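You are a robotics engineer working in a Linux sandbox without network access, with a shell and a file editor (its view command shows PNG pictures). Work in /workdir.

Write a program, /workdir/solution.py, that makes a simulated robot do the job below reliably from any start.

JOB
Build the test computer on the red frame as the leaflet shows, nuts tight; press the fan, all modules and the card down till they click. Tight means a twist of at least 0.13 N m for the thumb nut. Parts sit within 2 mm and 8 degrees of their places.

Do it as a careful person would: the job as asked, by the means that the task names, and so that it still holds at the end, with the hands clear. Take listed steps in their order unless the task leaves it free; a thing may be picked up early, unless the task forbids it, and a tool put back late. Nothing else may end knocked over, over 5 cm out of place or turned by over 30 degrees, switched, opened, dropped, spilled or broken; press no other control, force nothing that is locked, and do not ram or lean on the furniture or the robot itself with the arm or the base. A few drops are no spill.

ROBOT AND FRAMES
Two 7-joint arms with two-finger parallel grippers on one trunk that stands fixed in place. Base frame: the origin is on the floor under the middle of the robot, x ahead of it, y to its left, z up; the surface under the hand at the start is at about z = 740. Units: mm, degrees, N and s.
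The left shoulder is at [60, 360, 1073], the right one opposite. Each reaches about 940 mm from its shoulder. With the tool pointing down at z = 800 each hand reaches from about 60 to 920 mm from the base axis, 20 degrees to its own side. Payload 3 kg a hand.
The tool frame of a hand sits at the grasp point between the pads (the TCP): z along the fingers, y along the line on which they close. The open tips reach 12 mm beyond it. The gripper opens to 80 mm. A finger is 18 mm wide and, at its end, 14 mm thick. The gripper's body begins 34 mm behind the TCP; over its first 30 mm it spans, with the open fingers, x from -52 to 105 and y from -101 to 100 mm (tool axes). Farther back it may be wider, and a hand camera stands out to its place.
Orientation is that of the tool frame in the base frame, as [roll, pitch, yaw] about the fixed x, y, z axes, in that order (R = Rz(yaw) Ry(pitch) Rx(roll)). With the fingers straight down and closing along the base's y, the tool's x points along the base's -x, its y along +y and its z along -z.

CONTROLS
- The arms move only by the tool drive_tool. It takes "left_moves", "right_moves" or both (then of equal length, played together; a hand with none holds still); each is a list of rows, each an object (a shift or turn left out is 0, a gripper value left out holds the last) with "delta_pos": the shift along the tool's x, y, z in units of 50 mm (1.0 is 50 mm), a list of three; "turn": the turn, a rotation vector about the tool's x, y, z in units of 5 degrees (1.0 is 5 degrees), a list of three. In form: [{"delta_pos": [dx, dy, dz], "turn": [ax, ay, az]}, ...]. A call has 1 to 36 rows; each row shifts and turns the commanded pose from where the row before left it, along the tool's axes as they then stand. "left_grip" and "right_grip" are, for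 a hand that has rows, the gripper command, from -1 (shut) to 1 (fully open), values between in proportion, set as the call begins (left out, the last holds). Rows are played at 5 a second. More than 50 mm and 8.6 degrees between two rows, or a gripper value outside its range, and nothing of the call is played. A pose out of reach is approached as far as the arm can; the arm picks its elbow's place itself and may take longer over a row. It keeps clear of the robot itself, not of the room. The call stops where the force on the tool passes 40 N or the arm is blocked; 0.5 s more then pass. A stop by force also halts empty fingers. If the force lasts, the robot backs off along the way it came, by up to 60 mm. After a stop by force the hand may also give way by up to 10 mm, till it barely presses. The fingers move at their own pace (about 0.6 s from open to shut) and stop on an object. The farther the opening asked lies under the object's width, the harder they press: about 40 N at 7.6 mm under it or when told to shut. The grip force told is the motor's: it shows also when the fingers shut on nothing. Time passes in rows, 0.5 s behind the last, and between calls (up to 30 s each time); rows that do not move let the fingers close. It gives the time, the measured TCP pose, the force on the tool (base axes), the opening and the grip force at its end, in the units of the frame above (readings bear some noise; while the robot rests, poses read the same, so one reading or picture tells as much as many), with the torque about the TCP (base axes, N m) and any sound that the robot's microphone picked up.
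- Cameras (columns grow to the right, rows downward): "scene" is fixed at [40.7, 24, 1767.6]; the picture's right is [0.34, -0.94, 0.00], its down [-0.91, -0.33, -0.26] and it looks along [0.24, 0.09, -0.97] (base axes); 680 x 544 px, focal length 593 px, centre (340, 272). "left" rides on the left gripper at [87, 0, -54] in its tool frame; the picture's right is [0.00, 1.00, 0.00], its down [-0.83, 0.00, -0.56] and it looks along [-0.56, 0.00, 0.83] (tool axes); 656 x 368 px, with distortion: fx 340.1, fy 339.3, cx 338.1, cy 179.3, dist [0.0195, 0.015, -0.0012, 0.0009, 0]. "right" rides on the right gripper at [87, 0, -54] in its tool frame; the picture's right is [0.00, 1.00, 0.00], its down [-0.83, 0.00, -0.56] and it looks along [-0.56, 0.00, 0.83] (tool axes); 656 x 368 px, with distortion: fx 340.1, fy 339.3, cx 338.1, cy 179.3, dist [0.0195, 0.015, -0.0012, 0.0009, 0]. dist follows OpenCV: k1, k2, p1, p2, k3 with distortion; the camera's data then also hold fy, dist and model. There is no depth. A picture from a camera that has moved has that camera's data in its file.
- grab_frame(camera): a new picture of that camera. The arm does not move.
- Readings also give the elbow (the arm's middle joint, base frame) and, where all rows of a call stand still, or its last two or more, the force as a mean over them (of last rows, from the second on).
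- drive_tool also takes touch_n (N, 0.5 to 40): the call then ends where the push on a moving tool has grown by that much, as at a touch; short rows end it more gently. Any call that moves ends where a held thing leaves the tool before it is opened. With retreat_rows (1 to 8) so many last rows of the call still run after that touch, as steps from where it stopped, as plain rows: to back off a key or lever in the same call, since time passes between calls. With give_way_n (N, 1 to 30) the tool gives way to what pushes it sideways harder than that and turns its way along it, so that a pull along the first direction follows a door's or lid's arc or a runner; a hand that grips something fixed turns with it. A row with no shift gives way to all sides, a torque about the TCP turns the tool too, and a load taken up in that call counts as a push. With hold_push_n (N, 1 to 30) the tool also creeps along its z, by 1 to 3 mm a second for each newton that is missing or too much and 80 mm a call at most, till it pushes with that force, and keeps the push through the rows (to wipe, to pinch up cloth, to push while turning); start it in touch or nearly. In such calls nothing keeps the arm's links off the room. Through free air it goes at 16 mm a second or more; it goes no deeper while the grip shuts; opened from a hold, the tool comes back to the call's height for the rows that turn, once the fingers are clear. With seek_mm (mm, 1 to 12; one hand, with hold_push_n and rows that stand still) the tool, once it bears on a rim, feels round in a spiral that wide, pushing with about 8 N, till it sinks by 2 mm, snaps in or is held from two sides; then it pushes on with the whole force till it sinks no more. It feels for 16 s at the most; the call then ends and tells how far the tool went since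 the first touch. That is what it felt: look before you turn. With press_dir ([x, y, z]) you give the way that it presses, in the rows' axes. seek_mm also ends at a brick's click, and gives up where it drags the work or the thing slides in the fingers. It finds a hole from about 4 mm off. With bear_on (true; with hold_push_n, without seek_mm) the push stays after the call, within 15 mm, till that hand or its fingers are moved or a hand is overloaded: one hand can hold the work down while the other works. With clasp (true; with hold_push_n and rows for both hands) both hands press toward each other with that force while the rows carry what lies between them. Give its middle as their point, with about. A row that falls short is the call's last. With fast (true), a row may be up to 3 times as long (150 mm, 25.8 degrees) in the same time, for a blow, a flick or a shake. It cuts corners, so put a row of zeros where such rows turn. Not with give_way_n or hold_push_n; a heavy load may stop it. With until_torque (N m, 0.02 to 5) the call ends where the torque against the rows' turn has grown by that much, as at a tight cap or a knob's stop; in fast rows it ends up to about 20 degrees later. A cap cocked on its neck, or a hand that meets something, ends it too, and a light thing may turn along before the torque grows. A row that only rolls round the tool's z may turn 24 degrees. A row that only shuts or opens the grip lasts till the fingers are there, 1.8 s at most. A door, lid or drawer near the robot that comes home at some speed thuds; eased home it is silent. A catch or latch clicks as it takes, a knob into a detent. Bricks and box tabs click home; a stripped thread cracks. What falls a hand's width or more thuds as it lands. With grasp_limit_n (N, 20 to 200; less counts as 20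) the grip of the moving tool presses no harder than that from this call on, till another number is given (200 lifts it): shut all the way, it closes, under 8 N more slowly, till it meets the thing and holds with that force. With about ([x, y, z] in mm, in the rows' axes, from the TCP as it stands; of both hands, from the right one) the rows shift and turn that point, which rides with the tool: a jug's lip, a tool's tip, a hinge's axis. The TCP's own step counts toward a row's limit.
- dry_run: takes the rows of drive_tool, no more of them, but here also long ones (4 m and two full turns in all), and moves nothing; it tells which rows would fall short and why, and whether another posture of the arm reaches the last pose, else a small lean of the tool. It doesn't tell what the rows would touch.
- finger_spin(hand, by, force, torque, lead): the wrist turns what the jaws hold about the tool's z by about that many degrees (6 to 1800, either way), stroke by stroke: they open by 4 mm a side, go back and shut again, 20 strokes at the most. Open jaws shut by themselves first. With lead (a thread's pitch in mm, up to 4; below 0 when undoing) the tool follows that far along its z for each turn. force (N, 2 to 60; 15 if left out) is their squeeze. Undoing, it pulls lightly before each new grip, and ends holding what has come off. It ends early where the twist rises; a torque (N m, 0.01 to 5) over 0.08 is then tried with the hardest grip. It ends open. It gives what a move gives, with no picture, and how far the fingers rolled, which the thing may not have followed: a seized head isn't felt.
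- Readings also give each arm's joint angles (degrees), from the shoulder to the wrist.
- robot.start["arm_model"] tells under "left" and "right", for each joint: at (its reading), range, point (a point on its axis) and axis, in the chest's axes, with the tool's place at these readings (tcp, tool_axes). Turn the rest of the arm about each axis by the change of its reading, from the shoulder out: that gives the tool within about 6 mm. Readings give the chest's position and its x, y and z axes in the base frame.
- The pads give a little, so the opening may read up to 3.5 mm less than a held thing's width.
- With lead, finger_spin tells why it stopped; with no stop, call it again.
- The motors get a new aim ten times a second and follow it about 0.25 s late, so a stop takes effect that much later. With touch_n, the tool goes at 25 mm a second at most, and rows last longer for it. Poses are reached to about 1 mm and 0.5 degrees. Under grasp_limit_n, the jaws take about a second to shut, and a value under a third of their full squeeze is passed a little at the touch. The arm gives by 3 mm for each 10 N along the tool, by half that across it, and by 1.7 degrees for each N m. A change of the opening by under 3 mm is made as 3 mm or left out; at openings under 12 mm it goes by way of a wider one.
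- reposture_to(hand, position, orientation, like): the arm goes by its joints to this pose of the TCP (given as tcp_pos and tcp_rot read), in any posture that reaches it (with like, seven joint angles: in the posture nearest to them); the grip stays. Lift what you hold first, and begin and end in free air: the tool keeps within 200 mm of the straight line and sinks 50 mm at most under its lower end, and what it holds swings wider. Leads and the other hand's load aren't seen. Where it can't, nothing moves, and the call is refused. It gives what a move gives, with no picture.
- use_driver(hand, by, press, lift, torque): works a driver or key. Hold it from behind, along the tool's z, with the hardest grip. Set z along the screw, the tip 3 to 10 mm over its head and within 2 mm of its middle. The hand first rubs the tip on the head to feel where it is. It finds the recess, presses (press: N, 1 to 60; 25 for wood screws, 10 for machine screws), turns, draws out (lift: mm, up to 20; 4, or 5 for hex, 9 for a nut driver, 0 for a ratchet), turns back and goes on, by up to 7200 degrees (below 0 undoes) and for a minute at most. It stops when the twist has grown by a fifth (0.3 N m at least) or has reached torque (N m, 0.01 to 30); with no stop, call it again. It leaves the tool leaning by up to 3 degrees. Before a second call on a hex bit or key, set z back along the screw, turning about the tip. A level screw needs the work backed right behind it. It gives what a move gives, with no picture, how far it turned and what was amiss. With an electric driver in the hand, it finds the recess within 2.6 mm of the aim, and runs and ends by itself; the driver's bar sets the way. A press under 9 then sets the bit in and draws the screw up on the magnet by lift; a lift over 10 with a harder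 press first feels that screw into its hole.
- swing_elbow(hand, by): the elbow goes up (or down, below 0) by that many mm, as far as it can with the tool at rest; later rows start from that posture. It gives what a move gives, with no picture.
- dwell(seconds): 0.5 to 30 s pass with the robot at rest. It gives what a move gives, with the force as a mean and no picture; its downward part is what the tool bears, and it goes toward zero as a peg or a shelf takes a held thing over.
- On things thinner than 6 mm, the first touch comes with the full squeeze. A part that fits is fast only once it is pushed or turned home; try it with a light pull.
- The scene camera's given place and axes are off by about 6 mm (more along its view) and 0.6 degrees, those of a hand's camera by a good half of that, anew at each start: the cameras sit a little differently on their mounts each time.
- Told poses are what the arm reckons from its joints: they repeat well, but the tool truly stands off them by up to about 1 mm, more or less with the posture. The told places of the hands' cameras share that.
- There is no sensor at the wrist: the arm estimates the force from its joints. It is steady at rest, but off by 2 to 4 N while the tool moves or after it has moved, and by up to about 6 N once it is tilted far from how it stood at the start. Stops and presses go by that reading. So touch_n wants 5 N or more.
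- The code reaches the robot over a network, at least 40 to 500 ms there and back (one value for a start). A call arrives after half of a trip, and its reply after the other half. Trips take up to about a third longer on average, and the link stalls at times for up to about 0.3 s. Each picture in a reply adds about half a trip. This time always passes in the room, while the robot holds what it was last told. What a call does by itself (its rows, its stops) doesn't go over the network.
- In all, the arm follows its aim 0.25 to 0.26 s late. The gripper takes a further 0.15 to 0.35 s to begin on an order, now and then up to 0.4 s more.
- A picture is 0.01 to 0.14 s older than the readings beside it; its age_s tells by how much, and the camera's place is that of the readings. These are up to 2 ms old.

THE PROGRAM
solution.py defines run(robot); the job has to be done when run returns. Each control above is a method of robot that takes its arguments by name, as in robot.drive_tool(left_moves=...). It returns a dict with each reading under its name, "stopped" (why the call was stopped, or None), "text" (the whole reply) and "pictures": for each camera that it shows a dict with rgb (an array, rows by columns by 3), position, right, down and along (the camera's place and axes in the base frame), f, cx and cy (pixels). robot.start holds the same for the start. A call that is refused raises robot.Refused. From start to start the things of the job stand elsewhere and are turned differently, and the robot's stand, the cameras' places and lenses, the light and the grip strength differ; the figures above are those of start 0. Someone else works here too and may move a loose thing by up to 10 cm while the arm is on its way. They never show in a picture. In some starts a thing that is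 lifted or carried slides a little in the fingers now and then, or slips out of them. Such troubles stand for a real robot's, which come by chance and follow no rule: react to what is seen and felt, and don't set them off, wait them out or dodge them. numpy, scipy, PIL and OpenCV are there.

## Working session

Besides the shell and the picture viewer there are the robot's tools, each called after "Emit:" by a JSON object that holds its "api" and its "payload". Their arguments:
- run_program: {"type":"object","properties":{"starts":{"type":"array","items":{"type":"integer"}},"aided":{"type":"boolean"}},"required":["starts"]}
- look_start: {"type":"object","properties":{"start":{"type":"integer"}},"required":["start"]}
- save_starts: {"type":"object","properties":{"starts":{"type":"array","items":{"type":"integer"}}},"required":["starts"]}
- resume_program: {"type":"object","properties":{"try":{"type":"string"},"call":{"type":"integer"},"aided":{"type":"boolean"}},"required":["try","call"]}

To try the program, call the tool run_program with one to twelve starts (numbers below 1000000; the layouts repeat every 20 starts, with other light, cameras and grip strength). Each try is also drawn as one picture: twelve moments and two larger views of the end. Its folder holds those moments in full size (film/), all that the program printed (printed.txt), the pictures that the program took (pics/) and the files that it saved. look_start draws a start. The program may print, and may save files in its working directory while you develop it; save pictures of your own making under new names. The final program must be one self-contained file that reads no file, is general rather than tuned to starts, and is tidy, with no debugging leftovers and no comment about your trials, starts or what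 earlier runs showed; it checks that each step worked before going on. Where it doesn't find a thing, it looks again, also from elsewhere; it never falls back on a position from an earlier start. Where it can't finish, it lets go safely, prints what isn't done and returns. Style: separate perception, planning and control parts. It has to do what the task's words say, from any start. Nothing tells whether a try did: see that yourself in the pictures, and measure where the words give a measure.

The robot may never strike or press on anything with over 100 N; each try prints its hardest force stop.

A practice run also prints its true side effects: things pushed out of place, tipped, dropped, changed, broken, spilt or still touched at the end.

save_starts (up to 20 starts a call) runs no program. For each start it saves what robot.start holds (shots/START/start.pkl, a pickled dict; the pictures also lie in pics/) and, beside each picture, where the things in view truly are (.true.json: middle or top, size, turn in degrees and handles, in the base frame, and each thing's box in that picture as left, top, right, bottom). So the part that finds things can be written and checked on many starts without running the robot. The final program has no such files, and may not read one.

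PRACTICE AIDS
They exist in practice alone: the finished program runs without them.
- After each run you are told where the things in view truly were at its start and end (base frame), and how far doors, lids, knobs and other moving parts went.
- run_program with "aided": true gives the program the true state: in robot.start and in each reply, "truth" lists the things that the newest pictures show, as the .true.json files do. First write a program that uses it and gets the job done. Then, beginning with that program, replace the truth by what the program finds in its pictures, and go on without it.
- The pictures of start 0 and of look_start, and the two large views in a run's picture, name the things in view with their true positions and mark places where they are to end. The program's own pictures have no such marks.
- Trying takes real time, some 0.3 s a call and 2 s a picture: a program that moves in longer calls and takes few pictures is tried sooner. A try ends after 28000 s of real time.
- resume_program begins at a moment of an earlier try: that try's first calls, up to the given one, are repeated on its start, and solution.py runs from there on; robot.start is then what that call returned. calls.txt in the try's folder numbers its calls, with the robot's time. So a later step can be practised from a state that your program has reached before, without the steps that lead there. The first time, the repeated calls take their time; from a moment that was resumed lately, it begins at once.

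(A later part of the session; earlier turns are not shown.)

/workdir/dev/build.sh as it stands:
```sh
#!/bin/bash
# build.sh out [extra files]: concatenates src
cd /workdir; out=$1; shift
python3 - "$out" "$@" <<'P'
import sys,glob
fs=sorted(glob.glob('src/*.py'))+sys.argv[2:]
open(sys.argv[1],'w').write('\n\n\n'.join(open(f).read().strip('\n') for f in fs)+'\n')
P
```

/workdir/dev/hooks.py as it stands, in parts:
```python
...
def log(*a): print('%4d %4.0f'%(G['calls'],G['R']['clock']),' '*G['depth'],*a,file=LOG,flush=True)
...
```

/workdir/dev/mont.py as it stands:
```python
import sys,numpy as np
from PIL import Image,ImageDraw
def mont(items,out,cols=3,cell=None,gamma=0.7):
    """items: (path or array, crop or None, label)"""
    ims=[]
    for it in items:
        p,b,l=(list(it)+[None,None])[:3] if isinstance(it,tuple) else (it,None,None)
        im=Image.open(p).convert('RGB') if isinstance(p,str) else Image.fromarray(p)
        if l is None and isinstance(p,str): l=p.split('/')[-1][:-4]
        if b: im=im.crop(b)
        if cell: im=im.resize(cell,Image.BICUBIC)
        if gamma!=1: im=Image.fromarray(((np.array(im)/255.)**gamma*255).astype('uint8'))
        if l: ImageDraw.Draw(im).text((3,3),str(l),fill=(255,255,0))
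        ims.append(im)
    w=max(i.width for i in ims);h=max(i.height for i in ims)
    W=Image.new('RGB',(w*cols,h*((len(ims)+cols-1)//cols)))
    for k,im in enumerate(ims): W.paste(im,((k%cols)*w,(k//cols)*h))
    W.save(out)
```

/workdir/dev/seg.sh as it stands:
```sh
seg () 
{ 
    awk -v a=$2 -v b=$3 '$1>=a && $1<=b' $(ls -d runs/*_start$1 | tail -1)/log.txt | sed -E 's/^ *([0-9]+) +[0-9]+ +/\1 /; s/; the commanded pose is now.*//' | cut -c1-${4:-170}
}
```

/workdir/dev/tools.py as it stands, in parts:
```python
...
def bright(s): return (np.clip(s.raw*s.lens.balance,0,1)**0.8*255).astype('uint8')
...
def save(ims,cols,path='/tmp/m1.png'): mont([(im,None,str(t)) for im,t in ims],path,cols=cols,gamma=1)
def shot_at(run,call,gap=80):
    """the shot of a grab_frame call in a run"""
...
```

```bash
cd /workdir; cat src/38_tracking.py; cat dev/dm.py; cat dev/tools.py
```

```text
# ----------------------------------------------------------------------------
# Perception, fourth part: following things from near by
# ----------------------------------------------------------------------------

def seen_in(shot, body, others):
    trace = Trace(shot, body, [*others, *shot.riders])
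    trace.search(2)
    return agreement([trace])


def spun_like(part, pose):
    """The pose of a round part or of the cell, turned about its axis to be as near to another pose as can be."""
    if part.kind is CELLS:
        face = part.face * (1 if part.face @ pose[:3, 1] > 0 else -1)
        top = pose[:3, 2] if part.slope < 45 and abs(face @ pose[:3, 2]) < 0.7 else Z if part.slope >= 45 else X
        return frame_from(face, top - face * (face @ top), part.middle) @ shift(z=-10)
    axis = part.pose[:3, 2] * (-1 if part.kind is SPACERS and part.pose[:3, 2] @ pose[:3, 2] < 0 else 1)
    return frame_from(pose[:3, 1], axis, part.pose[:3, 3]) if abs(axis @ pose[:3, 1]) < 0.5 else part.pose


def refit_holders(shot, scene):
    """Corrects the pose of the holders, which show better than the thin parts in them, and so that of these."""
    standing = [(part, scene.stand_of(part)) for part in scene.loose if part.kind.thin]
    fit(scene.holders, [shot], np.array([3, 3, 0.4, 0.05, 0.05, 0.3]), scene.bodies, (14, 6, 3, 2))
    for part, stand in standing:
        if stand is not None:
            part.pose = scene.holders.pose @ stand


def relocate(part, shot, scene, anew=True):
    """Corrects a loose part's pose from a near shot and its earlier ones, and tells whether that bears it out."""
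    others, start, shots = [body for body in scene.bodies if body is not part], part.pose, [shot, *part.shots[:2]]
    if Trace(shot, part, [*others, *shot.riders]).worth.sum() < 10:
        return part.score > SURE
    if scene.stand_of(part) is not None and part.kind.thin:
        refit_holders(shot, scene)
        play = 0.3 if part.kind is CELLS else 1.5
        fit(part, [shot], np.array([play, play, 0.2, 1.5, 1.5, 1.5]), others, (5, 3, 2))
    elif scene.stand_of(part) is not None:
        fit(part, shots, np.array([3, 3, 0.4, 0.3, 0.3, 3]), others, (12, 5, 3, 2))
    elif not anew:
        fit(part, shots, np.array([2, 2, 2, 4, 4, 4]), others, (5, 3, 2))
    else:
        score, guess = best_guess([part], shots, others, 10)
        if part.kind.round or score < SURE:
            rival = best_guess(guesses_at(part.kind, part.middle, shot.eye, scene), shots, others, 10, 4)
            guess = rival[1] if rival[0] > score + 0.03 else guess
        part.pose = guess.pose
    if level(part, scene):
        fit(part, shots, np.array([2, 2, 0.2, 0.1, 0.1, 6]), others, (4, 2, 2))
        level(part, scene)
    if part.kind.round or part.kind is CELLS and scene.stand_of(part) is None:
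        part.pose = spun_like(part, start)
    part.shots = shots
    doubtful = anew and part.score < SURE
    return seen_in(shot, part, others) > ((SEEN if part.kind.thin else SURE - 0.08) if doubtful else SEEN / 2)


def pinched(pose, pinch):
    """The pose, in the tool's axes, into which the closing fingers push a part."""
    point, across = apply(pose, pinch.pose[:3, 3]), pose[:3, :3] @ pinch.pose[:3, 1]
    return shift(point[0], 0, point[2]) @ aligning(across, Y * np.sign(across[1])) @ shift(*-point) @ pose


def edge_on(held):
    """Whether the hand's own camera sees only the edge of a held part."""
    return held.kind.thin and abs(held.face[1]) > 0.9


def seek_held(held, shot, gain):
    """Follows a part that has slid or swung in the fingers, where that suits a shot better by this gain.

    A pose counts for less the farther it is from the last one, and if it leaves few of the part's edges in sight,
    as these are easily matched by chance.
    """
    start, in_sight = held.pose, Trace(shot, held, shot.riders).worth.sum() + 1
    swings = [(slide, angle) for slide in (0, 3, 6) for angle in range(-40, 41, 8) if not slide or abs(angle) < 20]
    guesses = [Part(held.kind, shift(z=6 + slide) @ turn("y", angle) @ shift(z=-6) @ start) for slide, angle in swings]
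    scores = [Trace(shot, guess, shot.riders).sweep(30) - 0.002 * abs(angle) for guess, (_, angle) in zip(guesses, swings)]
    best = seen_in(shot, held, []) + gain
    for i in np.argsort(scores)[-5:]:
        score = fit(guesses[i], [shot], np.array([6, 0.3, 4, 0.5, 8, 0.5]), reaches=(30, 6, 4, 2, 2))
        score *= min(1.4 * Trace(shot, guesses[i], shot.riders).worth.sum() / in_sight, 1)
        score -= 0.003 * max(abs(difference(guesses[i].pose, start)[4]) - 8, 0)
        if score > best:
            best, held.pose = score, guesses[i].pose


def refit_held(held, shot):
    """Corrects a held part's pose by a shot, both in the tool's axes, and tells whether the shot shows it."""
    before = held.cloud
    score = fit(held, [shot], np.array([1.2, 0.3, 0.6, 0.5, 2.5, 0.5]), reaches=(6, 3, 2))
    if not edge_on(held) and (score < 0.6 or np.abs(held.cloud - before).max() > 1):
        seek_held(held, shot, 0.05)
    return seen_in(shot, held, []) > SEEN - 0.05


def ends_show(held, shot):
    """Whether the short edges of a part that is seen edge on lie where they should; only they tell of a slide."""
    trace = Trace(shot, held, shot.riders)
    trace.search(2)
    short = np.abs(trace.normal[:, 1]) > 0.8
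    return (trace.weight * np.exp(-trace.errors()[0] ** 2))[short].sum() > 0.2 * trace.worth[short].sum()


def refit_base(base, shots, scene):
    """Corrects the pose of the frame or of a part on it, and tells whether the last shot shows it."""
    start = base.pose
    if seen_in(shots[-1], base, scene.bodies) < 0.55:
        others, best = [scene.holders, *scene.loose], (0, None)
        for reaches in ((12, 5, 3, 2), (40, 16, 8, 4, 2)):
            moved = Body(base.shape, start)
            score = fit(moved, shots[-1:], np.array([12, 12, 0.2, 0.1, 0.1, 4]), others, reaches)
            best = max(best, (score, moved.pose), key=lambda entry: entry[0])
        if best[0] > seen_in(shots[-1], base, others) + 0.1:
            base.pose, shots = best[1], shots[-1:]
            scene.move_computer(base.pose @ inverse(start), base)
    start = base.pose
    fit(base, shots, np.array([1.5, 1.5, 0.4, 0.1, 0.1, 0.7]), scene.bodies, (6, 3, 2))
    scene.move_computer(base.pose @ inverse(start), base)
    return seen_in(shots[-1], base, scene.bodies) > SEEN


def strayed(part, slides, leans=(0,), tips=(0,)):
    """Where a part may be that is not home: a thin one slides along its slot, leans across it and tips along it."""
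    along = part.kind.along
    return [Part(part.kind, part.pose @ shift(*slide * along) @ turn(lean * along + tip * np.cross(Z, along)))
            for slide, lean, tip in (itertools.product(slides, leans, tips) if part.kind.thin else [(0, 0, 0)])]


def seated(part, shot, scene, tips=()):
    """The part as a shot shows it, if that is in its seat on the computer, where it may have tipped by these angles."""
    found = refit_base(scene.frame if part.kind is BOARDS else scene.landmark, [shot], scene)
    across = abs(unit(apply(inverse(part.pose), shot.eye)) @ part.kind.along) < 0.4
    guesses = strayed(part, (0, 4, -4, 9, -9, 15, -15) if across else (0,)) + strayed(part, (0,), tips=tips)
    others = [body for body in scene.bodies if body is not part]
    scores = [fit(guess, [shot], np.array([0.8, 0.8, 2.5, 2, 2, 2]), others, (6, 4, 2)) - 0.03 * (i > 0)
              for i, guess in enumerate(guesses)]
    seen = guesses[int(np.argmax(scores))]
    off = (seen.pose - part.pose)[:3, 3]
    least = SURE - 0.08 if part.kind is SINKS else SEEN - 0.05  # the sink's fins pass for its edge
    if (found and max(scores) > least and np.linalg.norm(off[:2]) < 1.8 + len(tips) / 2 and -3.5 < off[2] < 2
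            and seen.tilt < part.tilt + 7 + max(tips, default=0)):
        return seen
    return None


def take_back(part, shots, scene):
    """Counts a part that has missed its seat as loose again, where the shots show it."""
    scene.built.remove(part)
    if shots:
        score, found = best_guess(strayed(part, range(-24, 25, 6), (0, -10, 10)), shots, scene.bodies, 6, 4)
        if score > SURE - 0.05:
            scene.loose.append(found)


def take_stock(shots, scene, held, wanted=None):
    """Brings the loose parts up to date: those that the shots no longer show go, and missing ones are sought.

    A wanted kind is also sought in what was taken for something else with some doubt.
    """
    for part in list(scene.loose):
        near = [shot for shot in best_shots(shots, part.middle, part.kind.spot) if shot.shows(part.cloud).mean() > 0.9]
        others = [body for body in scene.bodies if body is not part]
        if near and (part.score < SURE + 0.08 * bool(wanted) or evidence(part, near, others) < SEEN - 0.08):
            scene.loose.remove(part)
    view, doubtful = TopView(shots, scene), []
    for kind in KIT:
        if kind is wanted:
            scene.loose = [part for part in scene.loose if part not in doubtful]
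        if scene.missing(kind, held) > 0:
            found = find_parts(kind, scene.missing(kind, held), shots, view, scene)
            scene.loose += found
            doubtful += [part for part in found if part.score < SURE + 0.08]
    scene.loose += [part for part in doubtful if not accounted_for(part, scene.loose)]
import sys,glob,re;sys.path.insert(0,'/workdir/dev')
from mont import mont
from PIL import Image
import numpy as np
d=sys.argv[3] if len(sys.argv)>3 else sorted(glob.glob('/workdir/runs/*'))[-1]
if not d.startswith('/'): d=sorted(glob.glob('/workdir/runs/'+d+'*'))[-1]
fs=[f for f in sorted(glob.glob(d+'/d[0-9]*.jpg')) if re.search(sys.argv[1],f.split('/')[-1])]
cols=int(sys.argv[2]) if len(sys.argv)>2 else 4
w=1900//cols;it=[]
for f in fs[:cols*cols+cols]:
    im=Image.open(f);s=min(w/im.width,w*0.66/im.height);it.append((np.array(im.resize((int(im.width*s),int(im.height*s)),Image.BICUBIC)),None,f.split('/')[-1][:-4]))
mont(it,'/tmp/m1.png',cols=cols,gamma=1)
import sys,os,subprocess,glob,pickle,json,time
sys.path.insert(0,'/workdir/dev')
subprocess.run(['/workdir/dev/build.sh','/tmp/sol.py']);sys.path.insert(0,'/tmp')
from sol import *
import sol
from geo import load_pic
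from mont import mont
np.set_printoptions(precision=2,suppress=True,linewidth=170)
def draw(shot,bodies,others=(),zoom=3,pad=15,reach=2,box_=None):
    T=[Trace(shot,b,list(others)+list(bodies)+shot.riders) for b in bodies]
    px=np.concatenate([shot.project(apply(t.body.pose,t.local)) for t in T]) if T else np.zeros((0,2))
    if box_ is None:
        if len(px): lo=np.maximum(px.min(0)-pad,0).astype(int);hi=np.minimum(px.max(0)+pad,shot.size).astype(int)
        else: lo,hi=np.zeros(2,int),shot.size
    else: lo,hi=np.array(box_[:2]),np.array(box_[2:])
    if isinstance(zoom,tuple): zoom=min(zoom[0]/(hi-lo)[0],zoom[1]/(hi-lo)[1])
    im=(np.clip(shot.raw*shot.lens.balance,0,1)**0.75*255).astype('uint8')[lo[1]:hi[1],lo[0]:hi[0]]
    im=cv2.resize(im,None,fx=zoom,fy=zoom,interpolation=cv2.INTER_CUBIC)
    for t in T:
        if not len(t.local): continue
        t.search(reach);e=t.errors()[0];p=(shot.project(apply(t.body.pose,t.local))-lo+0.5)*zoom-0.5
        for q,ee,w,wo in zip(p,e,t.weight,t.worth):
            good=abs(ee)<1 and w>0.3*wo
            cv2.circle(im,(int(round(q[0])),int(round(q[1]))),1,(0,255,0) if good else (255,0,255),-1 if wo>0.5 else 1)
    return im
def ba_shots(pk,keys=None):
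    C=pickle.load(open(pk,'rb'));out={};L=Lens()
    for k,c in C.items():
        out[k]=Shot(dict(rgb=c.rgb,position=c.p,down=c.R[1],along=c.R[2],f=c.K[0,0],fy=c.K[1,1],cx=c.K[0,2],cy=c.K[1,2],dist=c.dist),L)
        out[k].riders=[Body(Shape(box((-200,200),(23.5,60),(90,91),'hole',False)),out[k].pose)]
    return out
def refine(body,shots,others=(),rounds=3,reach=3,names=None,sig=1.0):
    """fits every face of every solid; prints the results"""
    S=body.shape;n=len(S.low);lo0,hi0=S.low.copy(),S.high.copy()
    for it in range(rounds):
        T=[Trace(s,body,list(others)+s.riders) for s in shots];[t.search(reach if it<rounds-1 else 2) for t in T]
        A=[];E=[];W=[]
        for t in T:
            if not len(t.local): continue
            e,g,P=t.errors();g=g@body.pose[:3,:3];i=t.source[:,0].astype(int);f=t.source[:,1:4]
            J=np.zeros((len(e),n,2,3));r=np.arange(len(e));J[r,i,0]=g*(1-f);J[r,i,1]=g*f
            A.append(J.reshape(len(e),-1));E.append(e);W.append(t.weight)
        A,E,W=np.concatenate(A),np.concatenate(E),np.concatenate(W)
        cur=np.stack([S.low-lo0,S.high-hi0],1).ravel();x=np.zeros(n*6)
        for sc in (3,2,1,0.8):
            w=W/(1+((E-A@x)/sc)**2)**2/0.64;H=(A.T*w)@A+np.eye(n*6)/sig**2
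            x=np.linalg.solve(H,(A.T*w)@E-cur/sig**2)
        x=x.reshape(n,2,3);S.low=S.low+x[:,0];S.high=S.high+x[:,1]
    sd=np.sqrt(np.diag(np.linalg.inv(H))).reshape(n,2,3)
    for i in range(n):
        if S.traced[i]:
            print(' ',i,MATERIAL_NAMES[S.material[i]],'  '.join('(%s)'%','.join('%.1f%s'%(v[i,a],'?' if sd[i,k,a]>0.25 else '') for k,v in enumerate((S.low,S.high))) for a in range(3)))
    res=S.low,S.high;S.low,S.high=lo0,hi0
    return res
MOUNT=frame_from([-0.8262,0,-0.5635],[-0.5635,0,0.8262],[86.5,0,-53.7])
def shot_of(f,lens,gap=80):
    s=Shot(load_pic(f),lens);s.tool=s.told@inverse(MOUNT);s.riders=[Body(fingers(gap),s.tool)];s.name=f.split('/')[-1][:-4];return s
def balance(lens,shots,frame):
    pts=apply(frame.pose,[(u,v,-10) for u in np.arange(-150,200,10.) for v in (-125,-115,-105)])
    cs=[]
    for s in shots:
        px=s.project(pts);px=px[s.inside(px,5)&(px[:,1]<260)]
        if len(px): cs.append(s.colours(px[None])[0])
    lens.balance=lens.balance*0.45/np.median(np.concatenate(cs),0)
def mount_of(start,side):
    s=pickle.load(open(f'/workdir/shots/{start}/start.pkl','rb'))
    T=shift(*s[side+'_tcp_pos']);T[:3,:3]=Rotation.from_euler('xyz',s[side+'_tcp_rot'],degrees=True).as_matrix()
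    return inverse(T)@Shot(s['pictures'][side],Lens()).told
def run_shots(run,side,start,gap=80,first=1):
    L=Lens();M=mount_of(start,side);S=[shot_of(f,L) for f in sorted(glob.glob(f'/workdir/runs/{run}/pics/*_{side}.png'))[first:]]
    for s in S: s.tool=s.told@inverse(M);s.riders=[Body(fingers(gap),s.tool)]
    return L,S
def last(n=1): return sorted(glob.glob('/workdir/runs/*'))[-n]
def survey(k):
    """shots, frame, truth of the survey on layout k"""
    P,out,TR=pickle.load(open(glob.glob(f'/workdir/runs/01[45]_start{k}/survey.pkl')[0],'rb'));L={}
    for side,(o,b,_) in out.items(): L[side]=Lens();L[side].offset,L[side].balance=o,b
    S=[]
    for side,p,m in P:
        s=Shot(p,L[side]);s.tool=s.told@inverse(m);s.riders=[Body(fingers(80),s.tool)];s.side=side;S.append(s)
    T={}
    for t in TR: T[t['name'],tuple(np.round(np.array(t['centre'][:2])/3))]=t
    return S,Body(FRAME,out['left'][2]),list(T.values())
def bright(s): return (np.clip(s.raw*s.lens.balance,0,1)**0.8*255).astype('uint8')
LAYOUTS=[0,1,2,3,4,5,6,7,8,9,10,11,12,13,14,16]

import gzip
OBJ={k:v for k,v in vars(sol).items() if isinstance(v,(Kind,Shape))};OBJ['LEAFLET']=leaflet_room([152]*12)
def load(path):
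    if not path.startswith('/'): path=sorted(glob.glob('/workdir/runs/'+path+'*'))[0]
    u=pickle.Unpickler.__new__(type('U',(pickle.Unpickler,),{'persistent_load':lambda s,k:OBJ[k]}));u.__init__(gzip.open(path));memo={}
    def fix(o):
        if id(o) in memo: return memo[id(o)][0]
        if isinstance(o,dict) and '_cls' in o:
            n=object.__new__(getattr(sol,o['_cls']));memo[id(o)]=n,o;n.__dict__.update({k:fix(v) for k,v in o.items() if k!='_cls'})
            if isinstance(n,Scene): n.__dict__.setdefault('stray',None);n.__dict__.setdefault('missed',[])
            if isinstance(n,Shot): n.raw=n.raw.astype(np.float32)/255
            return n
        return type(o)(map(fix,o)) if isinstance(o,(list,tuple)) else o
    return fix(u.load())
def save(ims,cols,path='/tmp/m1.png'): mont([(im,None,str(t)) for im,t in ims],path,cols=cols,gamma=1)
def shot_at(run,call,gap=80):
    """the shot of a grab_frame call in a run"""
    d=glob.glob('/workdir/runs/'+run+'*')[0]
    grabs=[int(l.split()[0]) for l in open(d+'/calls.txt') if l.strip().endswith('grab_frame')]
    pics=sorted((f for f in glob.glob(d+'/pics/*.png') if not os.path.basename(f).startswith('000')),key=lambda f:int(os.path.basename(f).split('_')[0]))
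    assert len(grabs)==len(pics),(len(grabs),len(pics))
    call-=sum(1 for l in open(d+'/log.txt') if 'REFUSED' in l and int(l.split()[0])<call)
    f=pics[grabs.index(call)];side=f[:-4].split('_')[-1]
    A=load(sorted(glob.glob(d+'/state*.pk'))[0])[3][side=='left']
    s=Shot(load_pic(f),A[0]);s.tool=s.told@inverse(A[1]);s.riders=[Body(fingers(round(gap)),s.tool)];return s
```

```bash
cd /workdir; sed -n 1,161p src/26_kinds.py
```

```text
X, Y, Z = np.eye(3)
SHUT = 0.4  # the opening of fingers with nothing between them is less than this


class Pinch:
    """A way to hold a part: a point between the pads, depth mm ahead of the TCP, and the line across them.

    lean is the most that the fingers may lean from the part's z while it is put in (below 0: not for that).
    leeway is how far along each of the part's axes the pads may lie off the point where they must.
    low: the fingertips go down till they touch what the part lies on.  square: they must stand square to the part.
    play is how far the pads may be askew to a part that is loose in its holder, so that the palm keeps clear.
    """

    def __init__(self, point, across, width, depth, lean=30.0, cost=0.0, leeway=(0, 0, 0), low=False, square=False,
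                 play=0):
        self.pose = frame_from(across, Y if across[2] else -Z, point)
        self.width, self.depth, self.lean, self.cost, self.leeway = width, depth, lean, cost, leeway
        self.low, self.square, self.play = low, square, play

    def feels_right(self, gap):
        """Whether the fingers' opening suits the pinch, as the pads give a little."""
        return -3.6 < gap - self.width < 1.5 and (gap > SHUT or self.width < 2)


def all_round(width, depth, leeway, asides=(0,)):
    return [Pinch(aside * turn("z", yaw)[:3, 0], turn("z", yaw)[:3, 1], width, depth, 10 if aside else 25,
                  0.6 * (yaw % 30 > 0) + 1.5 * abs(aside), (0, 0, leeway))
            for yaw in range(0, 180, 15) for aside in asides]


def tipped(axis, period, *angles):
    return [(turn(axis, angle), period) for angle in angles]


def yaws(step):
    return [turn("z", yaw) for yaw in range(0, 360, step)]


def cell_spin(angle):
    return shift(z=10) @ turn("y", angle) @ shift(z=-10)


class Kind:
    """A sort of part: how it shows in a picture, how it can stand or lie, and how it can be held.

    cue and spot: what marks it out from above, and the radius of that mark.
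    stances: the turns in which it can rest, each with the yaw after which it looks the same again.
    alike: the turns after which it fits its place as before.  stands: its poses in the mat's holders.
    thin: it stands upright only in a slot.
    """

    def __init__(self, name, shape, cue, spot, stances, pinches, alike=(np.eye(4),), stands=(), thin=False):
        self.name, self.shape, self.cue, self.spot = name, shape, cue, spot
        self.stances, self.pinches, self.alike, self.stands, self.thin = stances, pinches, alike, stands, thin
        self.round = stances[0][1] == 0
        self.along = np.eye(3)[np.diff(shape.bounds, axis=0)[0, :2].argmax()]  # the longer of its level axes
        self.cloud = shape.surface(max(shape.radius / 12, 2.0))

    def orientations(self):
        step = float(np.clip(np.degrees(6 / self.shape.radius), 9, 30))
        return [turn("z", yaw) @ stance for stance, period in self.stances
                for yaw in np.linspace(0, period, max(int(period / step), 1), endpoint=False)]


SPACERS = Kind("spacer", SPACER, "bright", 6, tipped("y", 0, 0) + tipped("y", 180, 90),
               all_round(12, 8.5, 5, (0, 3, -3)) + [Pinch((0, 0, 0), Z, 12, 8.5, -1, 1, (5, 5, 0))], yaws(30))
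NUTS = Kind("thumb nut", NUT, "gold", 10, tipped("y", 0, 0, 180) + tipped("y", 360, 45, 90), all_round(20, 10, 2),
            yaws(30))
BOARDS = Kind("board", BOARD, "blue", 80, tipped("y", 360, 0), [Pinch((-10, 9, 3.5), X, 42.5, 10, 16)])
PROCESSORS = Kind("processor", PROCESSOR, "green", 22, tipped("y", 90, 0),
                  [Pinch((0, 0, 0.9), Y, 38, 10, low=True), Pinch((0, 0, 3.2), Y, 31.4, 10.9, 10, 7),
                   Pinch((0, 0, 0.9), X, 38, 10, -1, low=True),
                   *[Pinch(off * along + 0.9 * Z, across, 38, 10, -1, 3, low=True)
                     for along, across in ((X, Y), (Y, X)) for off in (14, -14)]],
                  stands=[shift(-282, -135, -3) @ turn("z", 5)])
CELLS = Kind("clock cell", CELL, "bright", 8, tipped("x", 180, 0) + tipped("x", 0, 90),
             [*[Pinch((x, 0, 16.5), Y, 3.2, 8, 46, abs(x) / 4) for x in (0, 4, -4)], Pinch((0, 0, 19), Y, 3.2, 8, 4, 3),
              Pinch((0, 0, 3), X, 20, 9.5, -1, low=True, square=True), Pinch((0, 0, 10), X, 20, 10.5, -1, 2, low=True)],
             [cell_spin(angle) for angle in range(-45, 46, 15)],
             [shift(353, -10, -10) @ turn("z", 90)], thin=True)
SINKS = Kind("heat sink", SINK, "ribbed", 25, tipped("y", 180, 0),
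             [Pinch((0, 0, 21), Y, 50, 8), Pinch((0, 0, 5), Y, 50, 9, -1, 1), Pinch((0, 0, 16), X, 50, 8, -1, 2)], yaws(180))
FANS = Kind("fan", FAN, "hub", 8, tipped("y", 90, 0), [Pinch((0, 0, 7.5), across, 50, 7.5, 16) for across in (X, Y)],
            yaws(90))
MEMORIES = Kind("memory module", MEMORY, "green", 25, tipped("x", 180, 0) + tipped("x", 360, 90),
                [*[Pinch((x, 0, 25), Y, 5.6, 8, 8, abs(x) / 12, play=5) for x in (0, 24, -24, 42, -42)],
                 Pinch((0, 0, 28), Y, 5.6, 10, 8, 7),
                 *[Pinch((x, 0, 15.7), Z, 31.5, 8.4, -1, low=True) for x in (-48, 48, -24, 24)]],
                stands=[shift(x, 35, -10) @ turn("z", 90) for x in (208, 254)], thin=True)
DRIVES = Kind("drive", DRIVE, "dark", 40, tipped("y", 180, 0, 90),
              [Pinch((0, 0, 60), X, 7, 4), *[Pinch((0, y, 60), X, 7, 4, 8, 3) for y in (35, -35)],
               *[Pinch((0, y, 35), Z, 70, 9, -1, low=True) for y in (-35, 35, -15, 15)]],
              stands=[shift(310, 40, -10)], thin=True)
POWERS = Kind("power module", POWER, "gold", 20, tipped("x", 180, 0) + tipped("x", 360, 90),
              [Pinch((0, 0, 28), Y, 10.8, 8, 16), Pinch((0, 0, 13), X, 52, 8, -1)],
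              stands=[shift(266, -153, -10)], thin=True)
CARDS = Kind("card", CARD, "red", 32, tipped("x", 360, 0, 90, -90),
             [*[Pinch((x, 0, 45), Y, 1.6, 6, 8, cost) for x, cost in ((0, 0), (5, 1.5), (10, 4), (14, 4.5))],
              *[Pinch((-32, y, 45.3), X, 20, 9, -1, 4) for y in (-4.7, 4.7)],
              *[Pinch((-32, y, 40), Z, 16, 9, -1) for y in (-4.7, 4.7)]],
             stands=[shift(253, -87, -10) @ turn("z", yaw) for yaw in (0, 180)], thin=True)

HANDLE = Pinch((130, 0, 14), X, 14.8, 4)  # the frame can be held by the drive's slot

# What is in the kit, large parts first.
KIT = {BOARDS: 1, DRIVES: 1, MEMORIES: 2, CARDS: 1, POWERS: 1, SINKS: 1, FANS: 1, PROCESSORS: 1, CELLS: 1,
       NUTS: 4, SPACERS: 4}


class Part(Body):
    def __init__(self, kind, pose):
        super().__init__(kind.shape, pose)
        self.kind = kind
        self.score, self.shots = 1.0, []  # how sure it is that the part is there, and the near shots of it

    @property
    def cloud(self):
        return apply(self.pose, self.kind.cloud)

    @property
    def tilt(self):
        return angle_between(self.pose[:3, 2], UP)

    @property
    def upturned(self):
        """The pose; a spacer, which is the same either way up, gets its z upward."""
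        return self.pose @ turn("x", 180 * (self.kind is SPACERS and self.pose[2, 2] < 0))

    @property
    def face(self):
        """The normal of the part's broadest side."""
        return self.pose[:3, np.diff(self.shape.bounds, axis=0).argmin()]

    @property
    def slope(self):
        """How far the part is from lying on its broadest side."""
        return abs(wrapped(angle_between(self.face, UP), 180))


class Step:
    """One part of the leaflet: its seat on the frame (base None) or on another part, and how it is made fast.

    mouth is the height over the seat at which the part meets its studs, pins or slot.
    """

    def __init__(self, kind, base, seat, mouth, fastening=None):
        self.kind, self.base, self.seat, self.mouth, self.fastening = kind, base, seat, mouth, fastening


STEPS = [
    *[Step(SPACERS, None, shift(x, y, 6), 20) for x, y in HOLES],
    Step(BOARDS, None, shift(z=13.6), 8),
    *[Step(NUTS, BOARDS, shift(x, y, 10), 7.8, "screw") for x, y in HOLES],
    Step(PROCESSORS, BOARDS, shift(-10, -6, 2.4), 3.3),
    Step(CELLS, BOARDS, shift(-24, -44), 7.4),
    Step(SINKS, BOARDS, shift(-10, -6, 7.4), 9.1),
    Step(FANS, SINKS, shift(z=24), 7, "click"),
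    *[Step(MEMORIES, BOARDS, shift(0, y, 1.2), 6.1, "click") for y in (44, 64)],
    Step(DRIVES, None, shift(130), 16),
    Step(CARDS, BOARDS, shift(-15, -72, 0.7), 7.0, "click"),
    Step(POWERS, BOARDS, shift(52, -42, 1.8), 8.2, "click")]
```

```bash
cd /workdir; ls runs/061_start503 | grep -E "^d0?5[4-9][0-9]" | tr '\n' ' '; ls runs/061_start517 | grep -E "^d0?4[5-9][0-9]" | tr '\n' ' '; . dev/seg.sh; seg 517 460 512 150 | grep -v truth
```

```text
d0549_r_cell.jpg d0551_r_cell.jpg d0558_h_cell.jpg d0571_h_cell.jpg d0582_h_cell.jpg d0592_r_cell.jpg d0596_r_cell.jpg d0454_r_cell.jpg d0456_r_cell.jpg d0464_h_cell.jpg d0477_h_cell.jpg d0487_h_cell.jpg d0498_r_cell.jpg 460 closed gap 18.3 [ 0.4 -0.4 -0.4] F [ 1.2  0.1 -1.3]
464 SEEK 0.53 0.05 [-8.6  0.   2.7 -0.   6.7  0. ]
464 held 0.53 [-9.2  0.   2.6 -0.   8.3 -0. ] [-6.1  0.  13.2]  [88]
476 closed gap 0.0 [-0.2 20.1 16.4] F [-0.4  1.3 -1.6]
476 TROUBLE Lost the clock cell was missed by the fingers
477 held 0.60 [-0.1 -0.1  0.1  0.  -0.1  0. ] [-6.1 -0.  13.3]  [88]
483 stock - [] +  n 18
483 EXAMINE firm True
483 examined False True False
487 held 0.63 [-0.3 -0.   0.   0.   0.3 -0. ] [-6.4 -0.  13.3]  [90]
489 touch_down 1 left -23.4 (-120.8 -53.4|-0.1 90.7 -0.13)  -> left -32.5 (-120.9 -52.5|-0.1 90.7 -0.13) F[0.4 0.3 2.4] gap 18.3
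495 take cell [271.5  48.6 749.3] t90 right cost 19.1 lean 0 open 33  handover
498 reloc cell 0.40 [-7.4 -0.1 -0.3  0.  -0.8 -0. ] t90 TRUE[-2.1  0.5  0.8] t90 y177.0
500 reloc cell 0.11 [ 0.2 -0.   0.  -0.   0.   0. ] t90 TRUE[-2.3  0.5  0.8] t90 y177.0
500 TROUBLE Lost the clock cell is not where it was seen
506 stock - [] + cell(262,48 t90 s42) n 18
```

```bash
cd /workdir; python3 - <<'E'
import sys;sys.path.insert(0,'dev')
from tools import *
ims=[]
for r,cs in (('061_start503',(549,551,558,567,569,571)),('061_start517',(456,464,473,475))):
    d='runs/'+r
    grabs=[int(l.split()[0]) for l in open(d+'/calls.txt') if l.strip().endswith('grab_frame')]
    nref=lambda c:sum(1 for l in open(d+'/log.txt') if 'REFUSED' in l and int(l.split()[0])<c)
    lo,hi=cs[0]-1,cs[-1]+1
    sel=[g for g in grabs if lo<=g+nref(g)<=hi]
    print(r,sel)
    for g in sel[:6]:
        s=shot_at(r,g+nref(g));ims.append((bright(s),f'{r[-3:]} {g}'))
save(ims[:12],3)
E
```

```text
061_start503 [549, 551, 558, 562, 564, 571]
061_start517 [456, 464, 468, 470]
```

View /tmp/m1.png

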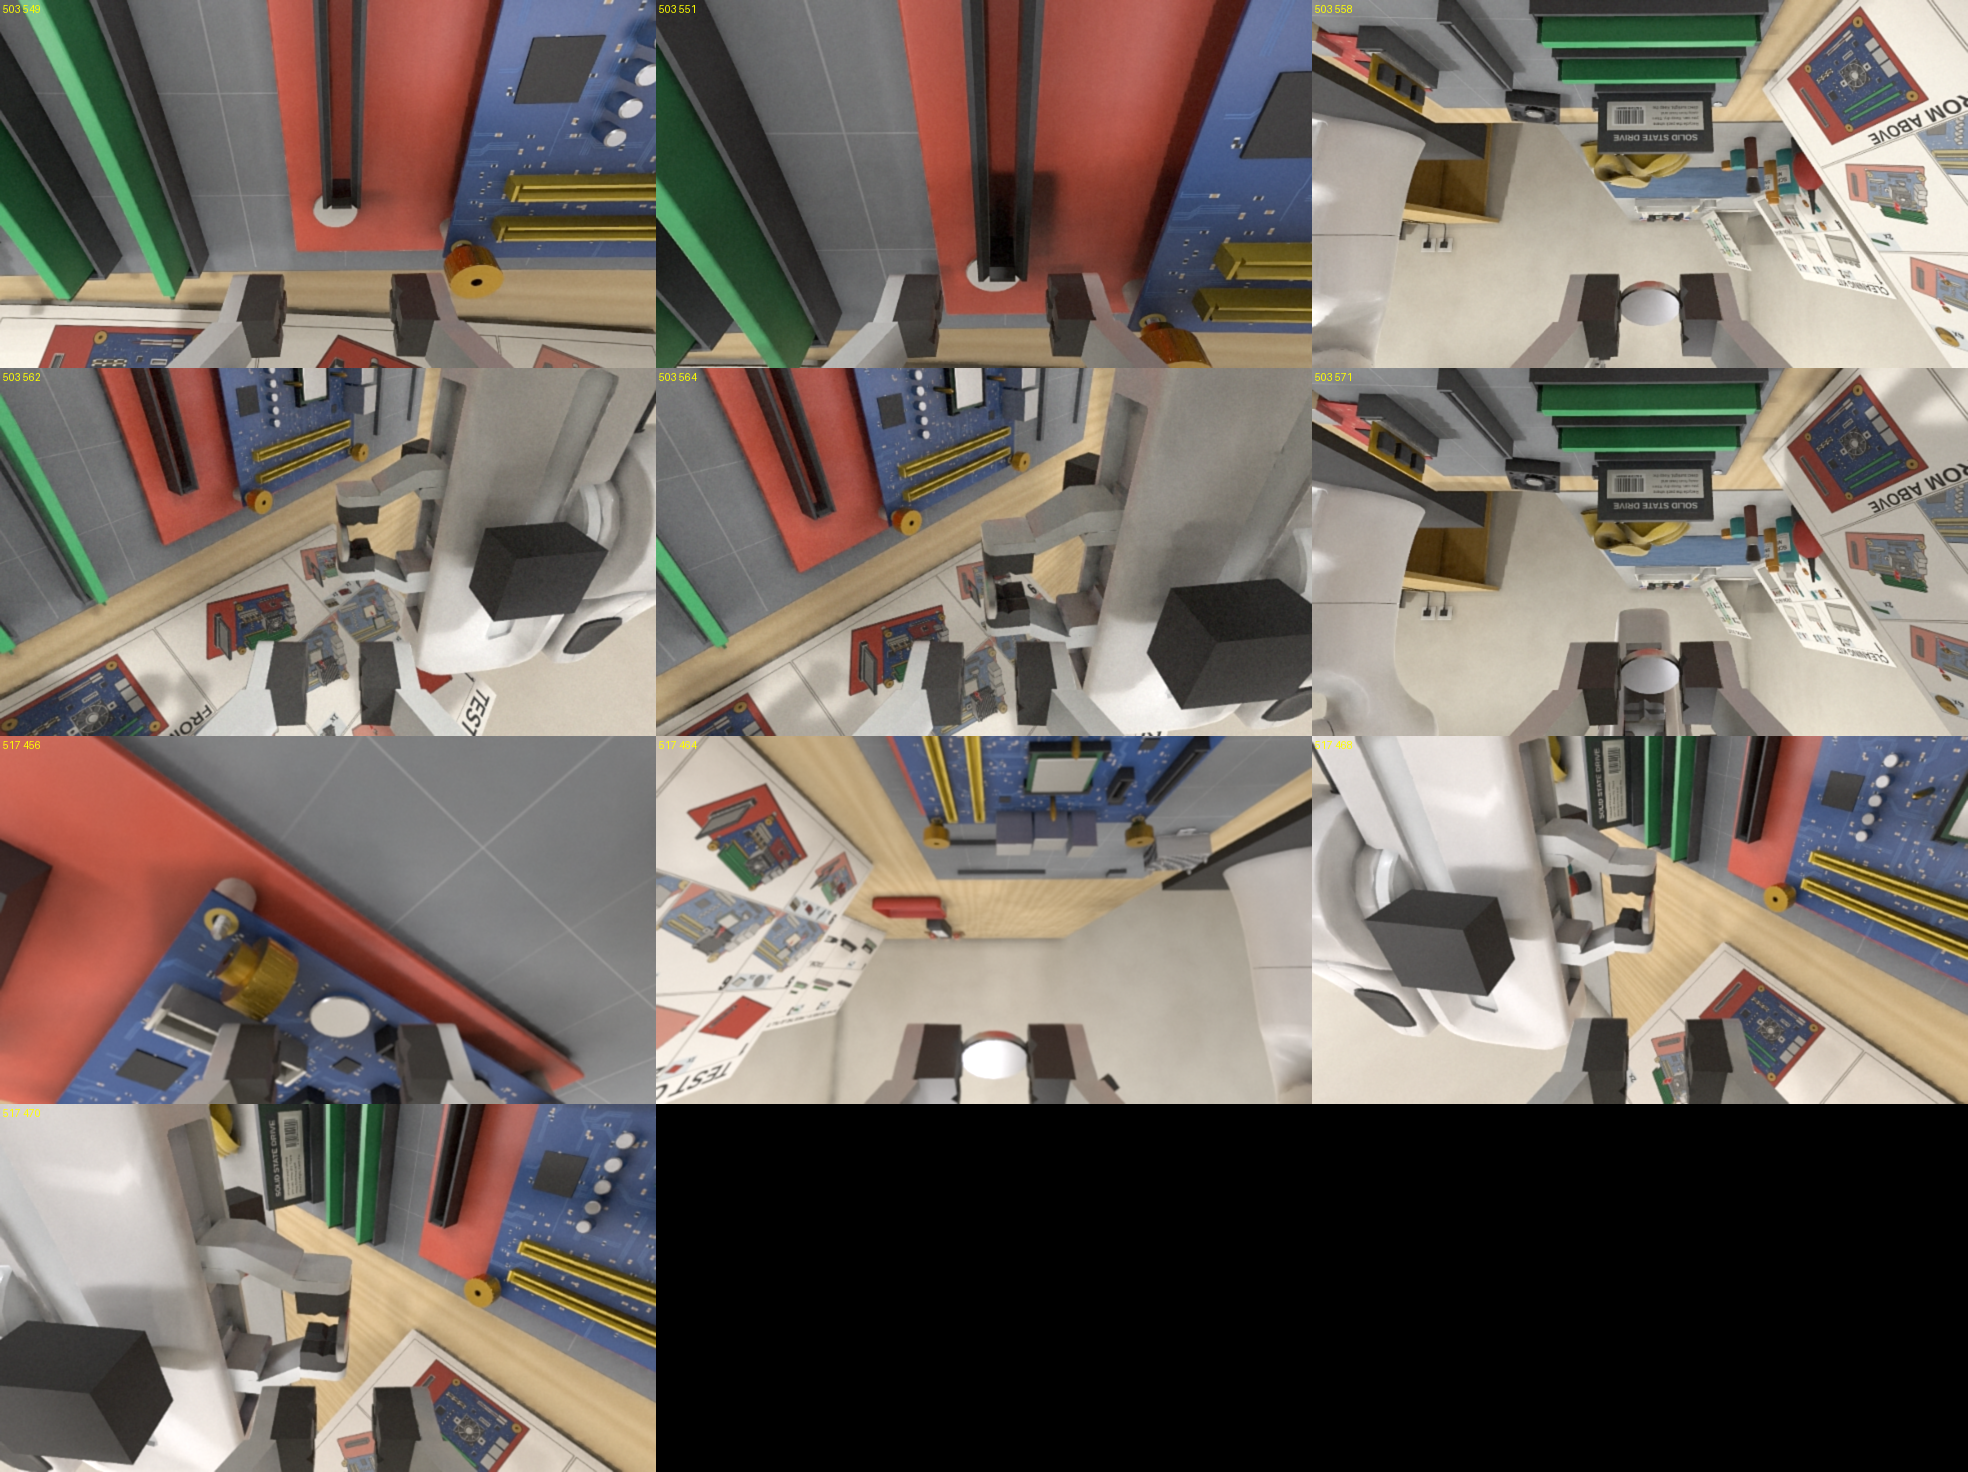

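```bash
cd /workdir; . dev/seg.sh; seg 501 885 1085 170 | grep -v "stock - \[\] +  n" | awk '!(/truth/ && $0~last){print} /truth/{last=substr($0,index($0,"truth")); gsub(/[][()]/,".",last)}' | head -70
```

```text
888 reloc drive 0.76 [-0.9 -0.2  0.2 -0.   0.4 -0.1] t0 TRUE[ 0.8  0.9 -0.6] t0 y-90.0
890 reloc drive 0.75 [ 1.1 -0.2 -0.1  0.  -0.7 -0. ] t0 TRUE[ 0.1  1.1 -0.5] t0 y-90.0
892 closed gap 6.3 [-0.2  0.1  0.4] F [-0.3 -1.4 -0.8]
895 ! reposture_to ['heard: thud', 'stopped (right hand): the held thing left the tool
895 TROUBLE Lost the drive is no longer in the hand
900 stock - [] + drive(601,-218 t112 s67) n 18
906 SLIDE drive [ 601.7 -218.2  765.7] sl22 right way [14.5 -3.9  0. ] tool [ 0.   0.  22.4] lean 0 TRUE[ 0.3 -0.8  0.3] t114 y90.0
910 touch_down 1 [ -37.1 -196.6  -22.7    0.3   -0.1  164.9]  -> [ -37.4 -197.1  -35.9    0.3    0.   164.9] F[ 0.4 -1.4  0.1] gap 0.0
912 slid [14.5 -4.1 41. ]
912 TROUBLE Lost the drive has been slid aside
918 stock - [] + drive(614,-217 t114 s67) n 18
925 SLIDE drive [ 614.9 -217.3  764.5] sl24 right way [-18.  -0.   0.] tool [ 0.   0.  22.1] lean 0 TRUE[ 0.1 -0.7  0.5] t113 y90.0
929 touch_down 1 [ -23.2 -195.   -24.2   -0.3    0.    -0.5]  -> [ -23.1 -195.8  -36.    -0.4   -0.1   -0.5] F[ 1.7 -1.3  3.3] gap 0.0
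931 slid [-17.1  -0.1  42.7]
931 TROUBLE Lost the drive has been slid aside
937 stock - [] + drive(598,-211 t110 s62) n 18
943 SLIDE drive [ 598.7 -211.7  763.4] sl20 right way [-26.1  -7.    0. ] tool [ 0.   0.  21.7] lean 0 TRUE[ 0.3 -2.3  0.6] t111 y90.0
947 touch_down 1 [ -40.  -189.6  -26.1   -0.    -0.2   15. ]  -> [ -40.3 -189.6  -34.4   -0.    -0.2   15. ] F[ 0.6 -1.5 -0.6] gap 0.0
949 slid [-25.5  -6.8  43.9]
949 TROUBLE Lost the drive has been slid aside
955 stock - [] + drive(580,-215 t110 s66) n 18
961 SLIDE drive [ 580.9 -215.2  764.1] sl20 right way [14.5 -3.9  0. ] tool [ 0.   0.  21.6] lean 0 TRUE[ 0.1 -0.8  0.9] t112 y90.0
965 touch_down 1 [ -58.  -193.1  -25.    -0.3    0.1  164.9]  -> [ -57.6 -194.   -36.1   -0.3    0.1  164.9] F[-0.2 -0.6  0.2] gap 0.0
967 slid [14.1 -4.1 44.5]
967 TROUBLE Lost the drive has been slid aside
973 stock - [] + drive(593,-214 t115 s57) n 18
980 stock - ['drive'] + drive(594,-215 t110 s61) n 18
987 SLIDE drive [ 594.1 -215.5  764.1] sl20 right way [13.   7.5  0. ] tool [ 0.   0.  21.8] lean 0 TRUE[-0.1 -0.5  0.9] t112 y90.0
991 touch_down 1 [ -45.3 -193.2  -25.1   -0.3   -0.3 -149.8]  -> [ -44.6 -193.7  -36.    -0.3   -0.3 -149.8] F[ 0.2 -0.7 -0.3] gap 0.0
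993 slid [12.   7.5 44.2]
993 TROUBLE Lost the drive has been slid aside
999 stock - [] + drive(605,-206 t99 s71) n 18
1005 SLIDE drive [ 605.4 -206.4  765.7] sl9 right way [  0. -15.   0.] tool [ 0.   0.  17.3] lean 0 TRUE[-0.4 -0.6  0.3] t97 y90.0
1009 touch_down 1 [ -33.6 -184.3  -27.4   -0.1   -0.1   90. ]  -> [ -33.6 -184.2  -36.8   -0.1   -0.1   90. ] F[ 0.1 -0.8  0.5] gap 0.0
1011 slid [ -0.1 -15.   46.1]
1011 TROUBLE Lost the drive has been slid aside
1017 stock - [] + drive(607,-216 t106 s65) n 18
1023 SLIDE drive [ 607.5 -216.6  765.5] sl17 right way [-8.5  8.5  0. ] tool [ 0.   0.  20.6] lean 0 TRUE[-0.5 -1.4 -0.5] t109 y90.0
1027 touch_down 1 [ -31.5 -194.8  -25.4   -0.2   -0.   -45.3]  -> [ -31.2 -195.6  -35.9   -0.3    0.   -45.3] F[ 0.3 -0.3  1. ] gap 0.0
1029 slid [-8.8  8.  43.7]
1029 TROUBLE Lost the drive has been slid aside
1035 stock - [] + drive(599,-206 t99 s69) n 18
1035 take drive [ 599.2 -206.1  766.1] t99 right cost 15.9 lean 9 open 80  handover
1038 reloc drive 0.50 [ 0.  -0.1  0.1  0.1  0.2 -0. ] t99 TRUE[-0.2 -0.8 -0.2] t96 y90.0
1040 reloc drive 0.50 [ 0.  -0.1 -0.8 -0.6 -1.1  0.2] t99 TRUE[-0.2 -0.6  0.8] t96 y90.0
1048 closed gap 68.8 [-0.1 -0.4  0.3] F [-0.2  0.  -1.1]
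1053 SEEK 0.46 0.05 [-1.1  0.3  2.7 -0.3 -2.7  0. ]
1053 held 0.46 [-1.6  0.7  2.7 -0.6 -2.1 -0. ] [ 33.5 -34.3  14.9]  
1062 closed gap 7.0 [ 0.3 -0.4  0.1] F [-2.3  0.4 -1.3]
1069 held 0.76 [ 0.  0. -0.  0. -0.  0.] [26.6  0.  68. ] ends False 
1069 base frame 0.81 [ 1.5  0.3 -0.   0.1] total [ 0.4  0.9 -0.   0.2]
1070 EXAMINE firm False
1074 SEEK 0.75 0 [-0.7  0.1 -0.3  0.4 -0.7  0.1]
1075 held 0.76 [ 0.  -0.1 -0.  -0.4  0.  -0.1] [26.  -0.  67.6] ends False 
1075 examined True True True
1076 held 0.77 [ 0. -0.  0. -0.  0. -0.] [26.  -0.  67.6] ends False 
1077 held 0.76 [-0.  0.  0.  0.  0. -0.] [26.  -0.  67.6] ends False 
1078 held 0.77 [-0. -0.  0. -0.  0.  0.] [26.  -0.  67.6] ends False 
1079 held 0.76 [-0.  0.  0.  0.  0. -0.] [26.  -0.  67.7] ends False 
1079 NOT RECOVERED drive given up
1082 held 0.75 [-0.  0.  0.  0. -0. -0.] [26.  -0.  67.7] ends False 
1084 touch_down 1 left 5.5 (-120.6 308.3|12.6 0.4 -179.48)  -> left -2.2 (-120.9 308.3|12.5 0.4 -179.49) F[-0.4  0.6 -0.5] gap 7.0
```

```bash
cd /workdir; . dev/seg.sh; seg 503 660 860 150 | grep -v "stock - \[\] +  n" | grep -v -E "SEEK|base " | awk '!(/truth/ && $0~last){print} /truth/{last=substr($0,index($0,"truth")); gsub(/[][()]/,".",last)}' | head -70
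```

```text
660 closed gap 49.2 [ 0.  -0.1  0.1] F [-0.9 -0.8  1.6]
664 ! drive_tool ['heard: thud']
665 DROPPED swing fan from [413.  76. 891.] [([427, 17, 776], 153, 90.0)]
665 TROUBLE Lost the fan is no longer in the hand
670 stock - ['cell'] + fan(426,17 t26 s68) n 17
670 take fan [426.9  17.2 776. ] t26 right cost 1.9 lean 26 open 63  
672 reloc fan 0.64 [-0.4 -0.3 -0.4 -0.8  1.2 -0.5] t27 TRUE[0.3 0.  0.4] t153 y90.0
674 reloc fan 0.64 [-0.   0.1 -0.   0.1 -0.3  0.1] t27 TRUE[ 0.4 -0.   0.4] t153 y90.0
677 closed gap 49.2 [-0.1 -0.4 -0.2] F [-0.4 -0.1  2. ]
680 held 0.61 [ 0.2 -0.1 -0.1 -0.1 -0.   0.3] [-0.1 -0.1 14.5]  
682 held 0.58 [ 0.1 -0.  -0.1  0.1  0.   0. ] [ 0.1 -0.1 14.5]  
684 touch_down 1 left 9.5 (-0.1 -0.0|0.1 0.3 0.16)  -> left -0.8 (0.2 0.6|0.0 0.2 0.16) F[-1.2 -3.  10.3] gap 49.2
688 bear 4 left -1.2 (0.4 0.8|-0.1 -0.1 -0.24) F[-1.4 -1.2 19.8] gap 49.2
692 PUSH fan grip (20,) no 8 left -0.3 (0.1 -0.3|0.0 0.3 0.16) F[-1.  -0.8  4.8] gap 49.2
699 sits True 0.43 [-0.4 -0.8 -1. ] t4.7 TRUE[-0.3 -0.2 -3.2] t180 y91.0
704 touch_down 1 [ 0.4  0.  10.9 -0.   0.1 -0.4]  -> [ 0.7  0.7 -3.3 -0.   0.1 -0.5] F[-2.3 -3.6  9.9] gap 0.0
710 bear 6 [ 0.1  0.3 -3.9  0.1 -0.   0.1] F[ 0.2 -1.1 28.4] gap 0.0
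713 bear 3 [ 0.1  0.1 -4.  -0.  -0.1 -0.1] F[-0.5 -1.6 37.4] gap 0.0
721 PUSH fan tips (28, 35) no 17 [-1.   0.3 -2.9 -0.3  0.1  0.2] F[ 1.1 -0.8  4.1] gap 0.0
733 touch_down 1 [ 0.1 -0.1 10.6 -0.3 -0.2 -0.1]  -> [ 0.   0.7 -3.1 -0.2 -0.2 -0.1] F[ 0.  -2.6  3.8] gap 0.0
741 bear 8 [ 0.2  0.  -3.7  0.4 -0.   0.1] F[-1.   0.1 29.3] gap 0.0
744 bear 3 [ 0.1  0.1 -3.8 -0.  -0.1 -0.3] F[ 0.9 -0.4 34.3] gap 0.0
752 PUSH fan tips (28, 35) no 19 [-0.3 -0.9 -3.2 -0.2  0.  -0.1] F[-1.5 -0.7  4.6] gap 0.0
763 TROUBLE Trouble the fan does not get fast
765 sits True 0.62 [-1.  -0.5 -3.1] t0.0 TRUE[-0.9 -1.1 -3.2] t180 y90.0
769 touch_down 1 [ 0.1 -0.3 11.3 -0.1  0.1 -0.1]  -> [ 0.7  0.5 -2.9 -0.2  0.  -0.1] F[-0.6 -1.7  4. ] gap 0.0
776 bear 7 [-0.2  0.5 -3.7  0.  -0.2  0.1] F[ 0.  -2.5 28.1] gap 0.0
779 bear 3 [ 0.1  0.2 -3.8  0.1 -0.1  0.1] F[-0.2 -0.7 34.3] gap 0.0
786 PUSH fan tips (28, 35) no 17 [-0.6 -0.1 -3.1 -0.4  0.4  0.3] F[ 2.6 -1.1  5.5] gap 0.0
788 ! drive_tool ['stopped in row 2 (right hand): the force on the tool passed its limit at 40 N (the readings are from after the stop); the commande'
795 touch_down 1 [ 0.1 -0.5 11.  -0.  -0.1  0.2]  -> [ 0.7  0.4 -3.  -0.  -0.1  0.2] F[-0.2 -1.4  3.2] gap 0.0
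802 bear 7 [ 0.1  0.4 -3.8  0.1 -0.  -0.3] F[-1.1 -1.5 29.3] gap 0.0
805 bear 3 [-0.1  0.1 -3.9  0.1 -0.1  0.2] F[-0.3  0.  34.8] gap 0.0
812 PUSH fan tips (28, 35) no 17 [-0.3 -0.1 -2.9 -0.2  0.2  0.1] F[ 0.  -2.2  4.4] gap 0.0
823 TROUBLE Trouble the fan does not get fast
825 sits True 0.63 [-1.1 -0.4 -3.3] t0.0 TRUE[-1.6 -0.3 -3.1] t180 y90.0
828 touch_down 1 [ 0.5 -0.1 10.8  0.2  0.2  0. ]  -> [ 1.   0.2 -2.8  0.2  0.1  0.1] F[-1.2 -0.9  3.8] gap 0.0
835 bear 7 [ 0.1  0.1 -3.5  0.  -0.2  0. ] F[ 2.1  0.2 27.7] gap 0.0
838 bear 3 [ 0.2  0.1 -3.6 -0.  -0.1  0. ] F[ 1.2 -1.3 35. ] gap 0.0
845 PUSH fan tips (28, 35) no 17 [-0.9 -0.4 -2.8 -0.2  0.2  0. ] F[ 1.7 -1.3  5.1] gap 0.0
858 touch_down 1 [-0.2 -0.5 10.9  0.1  0.1 -0.2]  -> [ 0.5  0.  -3.   0.1  0.1 -0.2] F[ 0.  -0.4  3.8] gap 0.0
```

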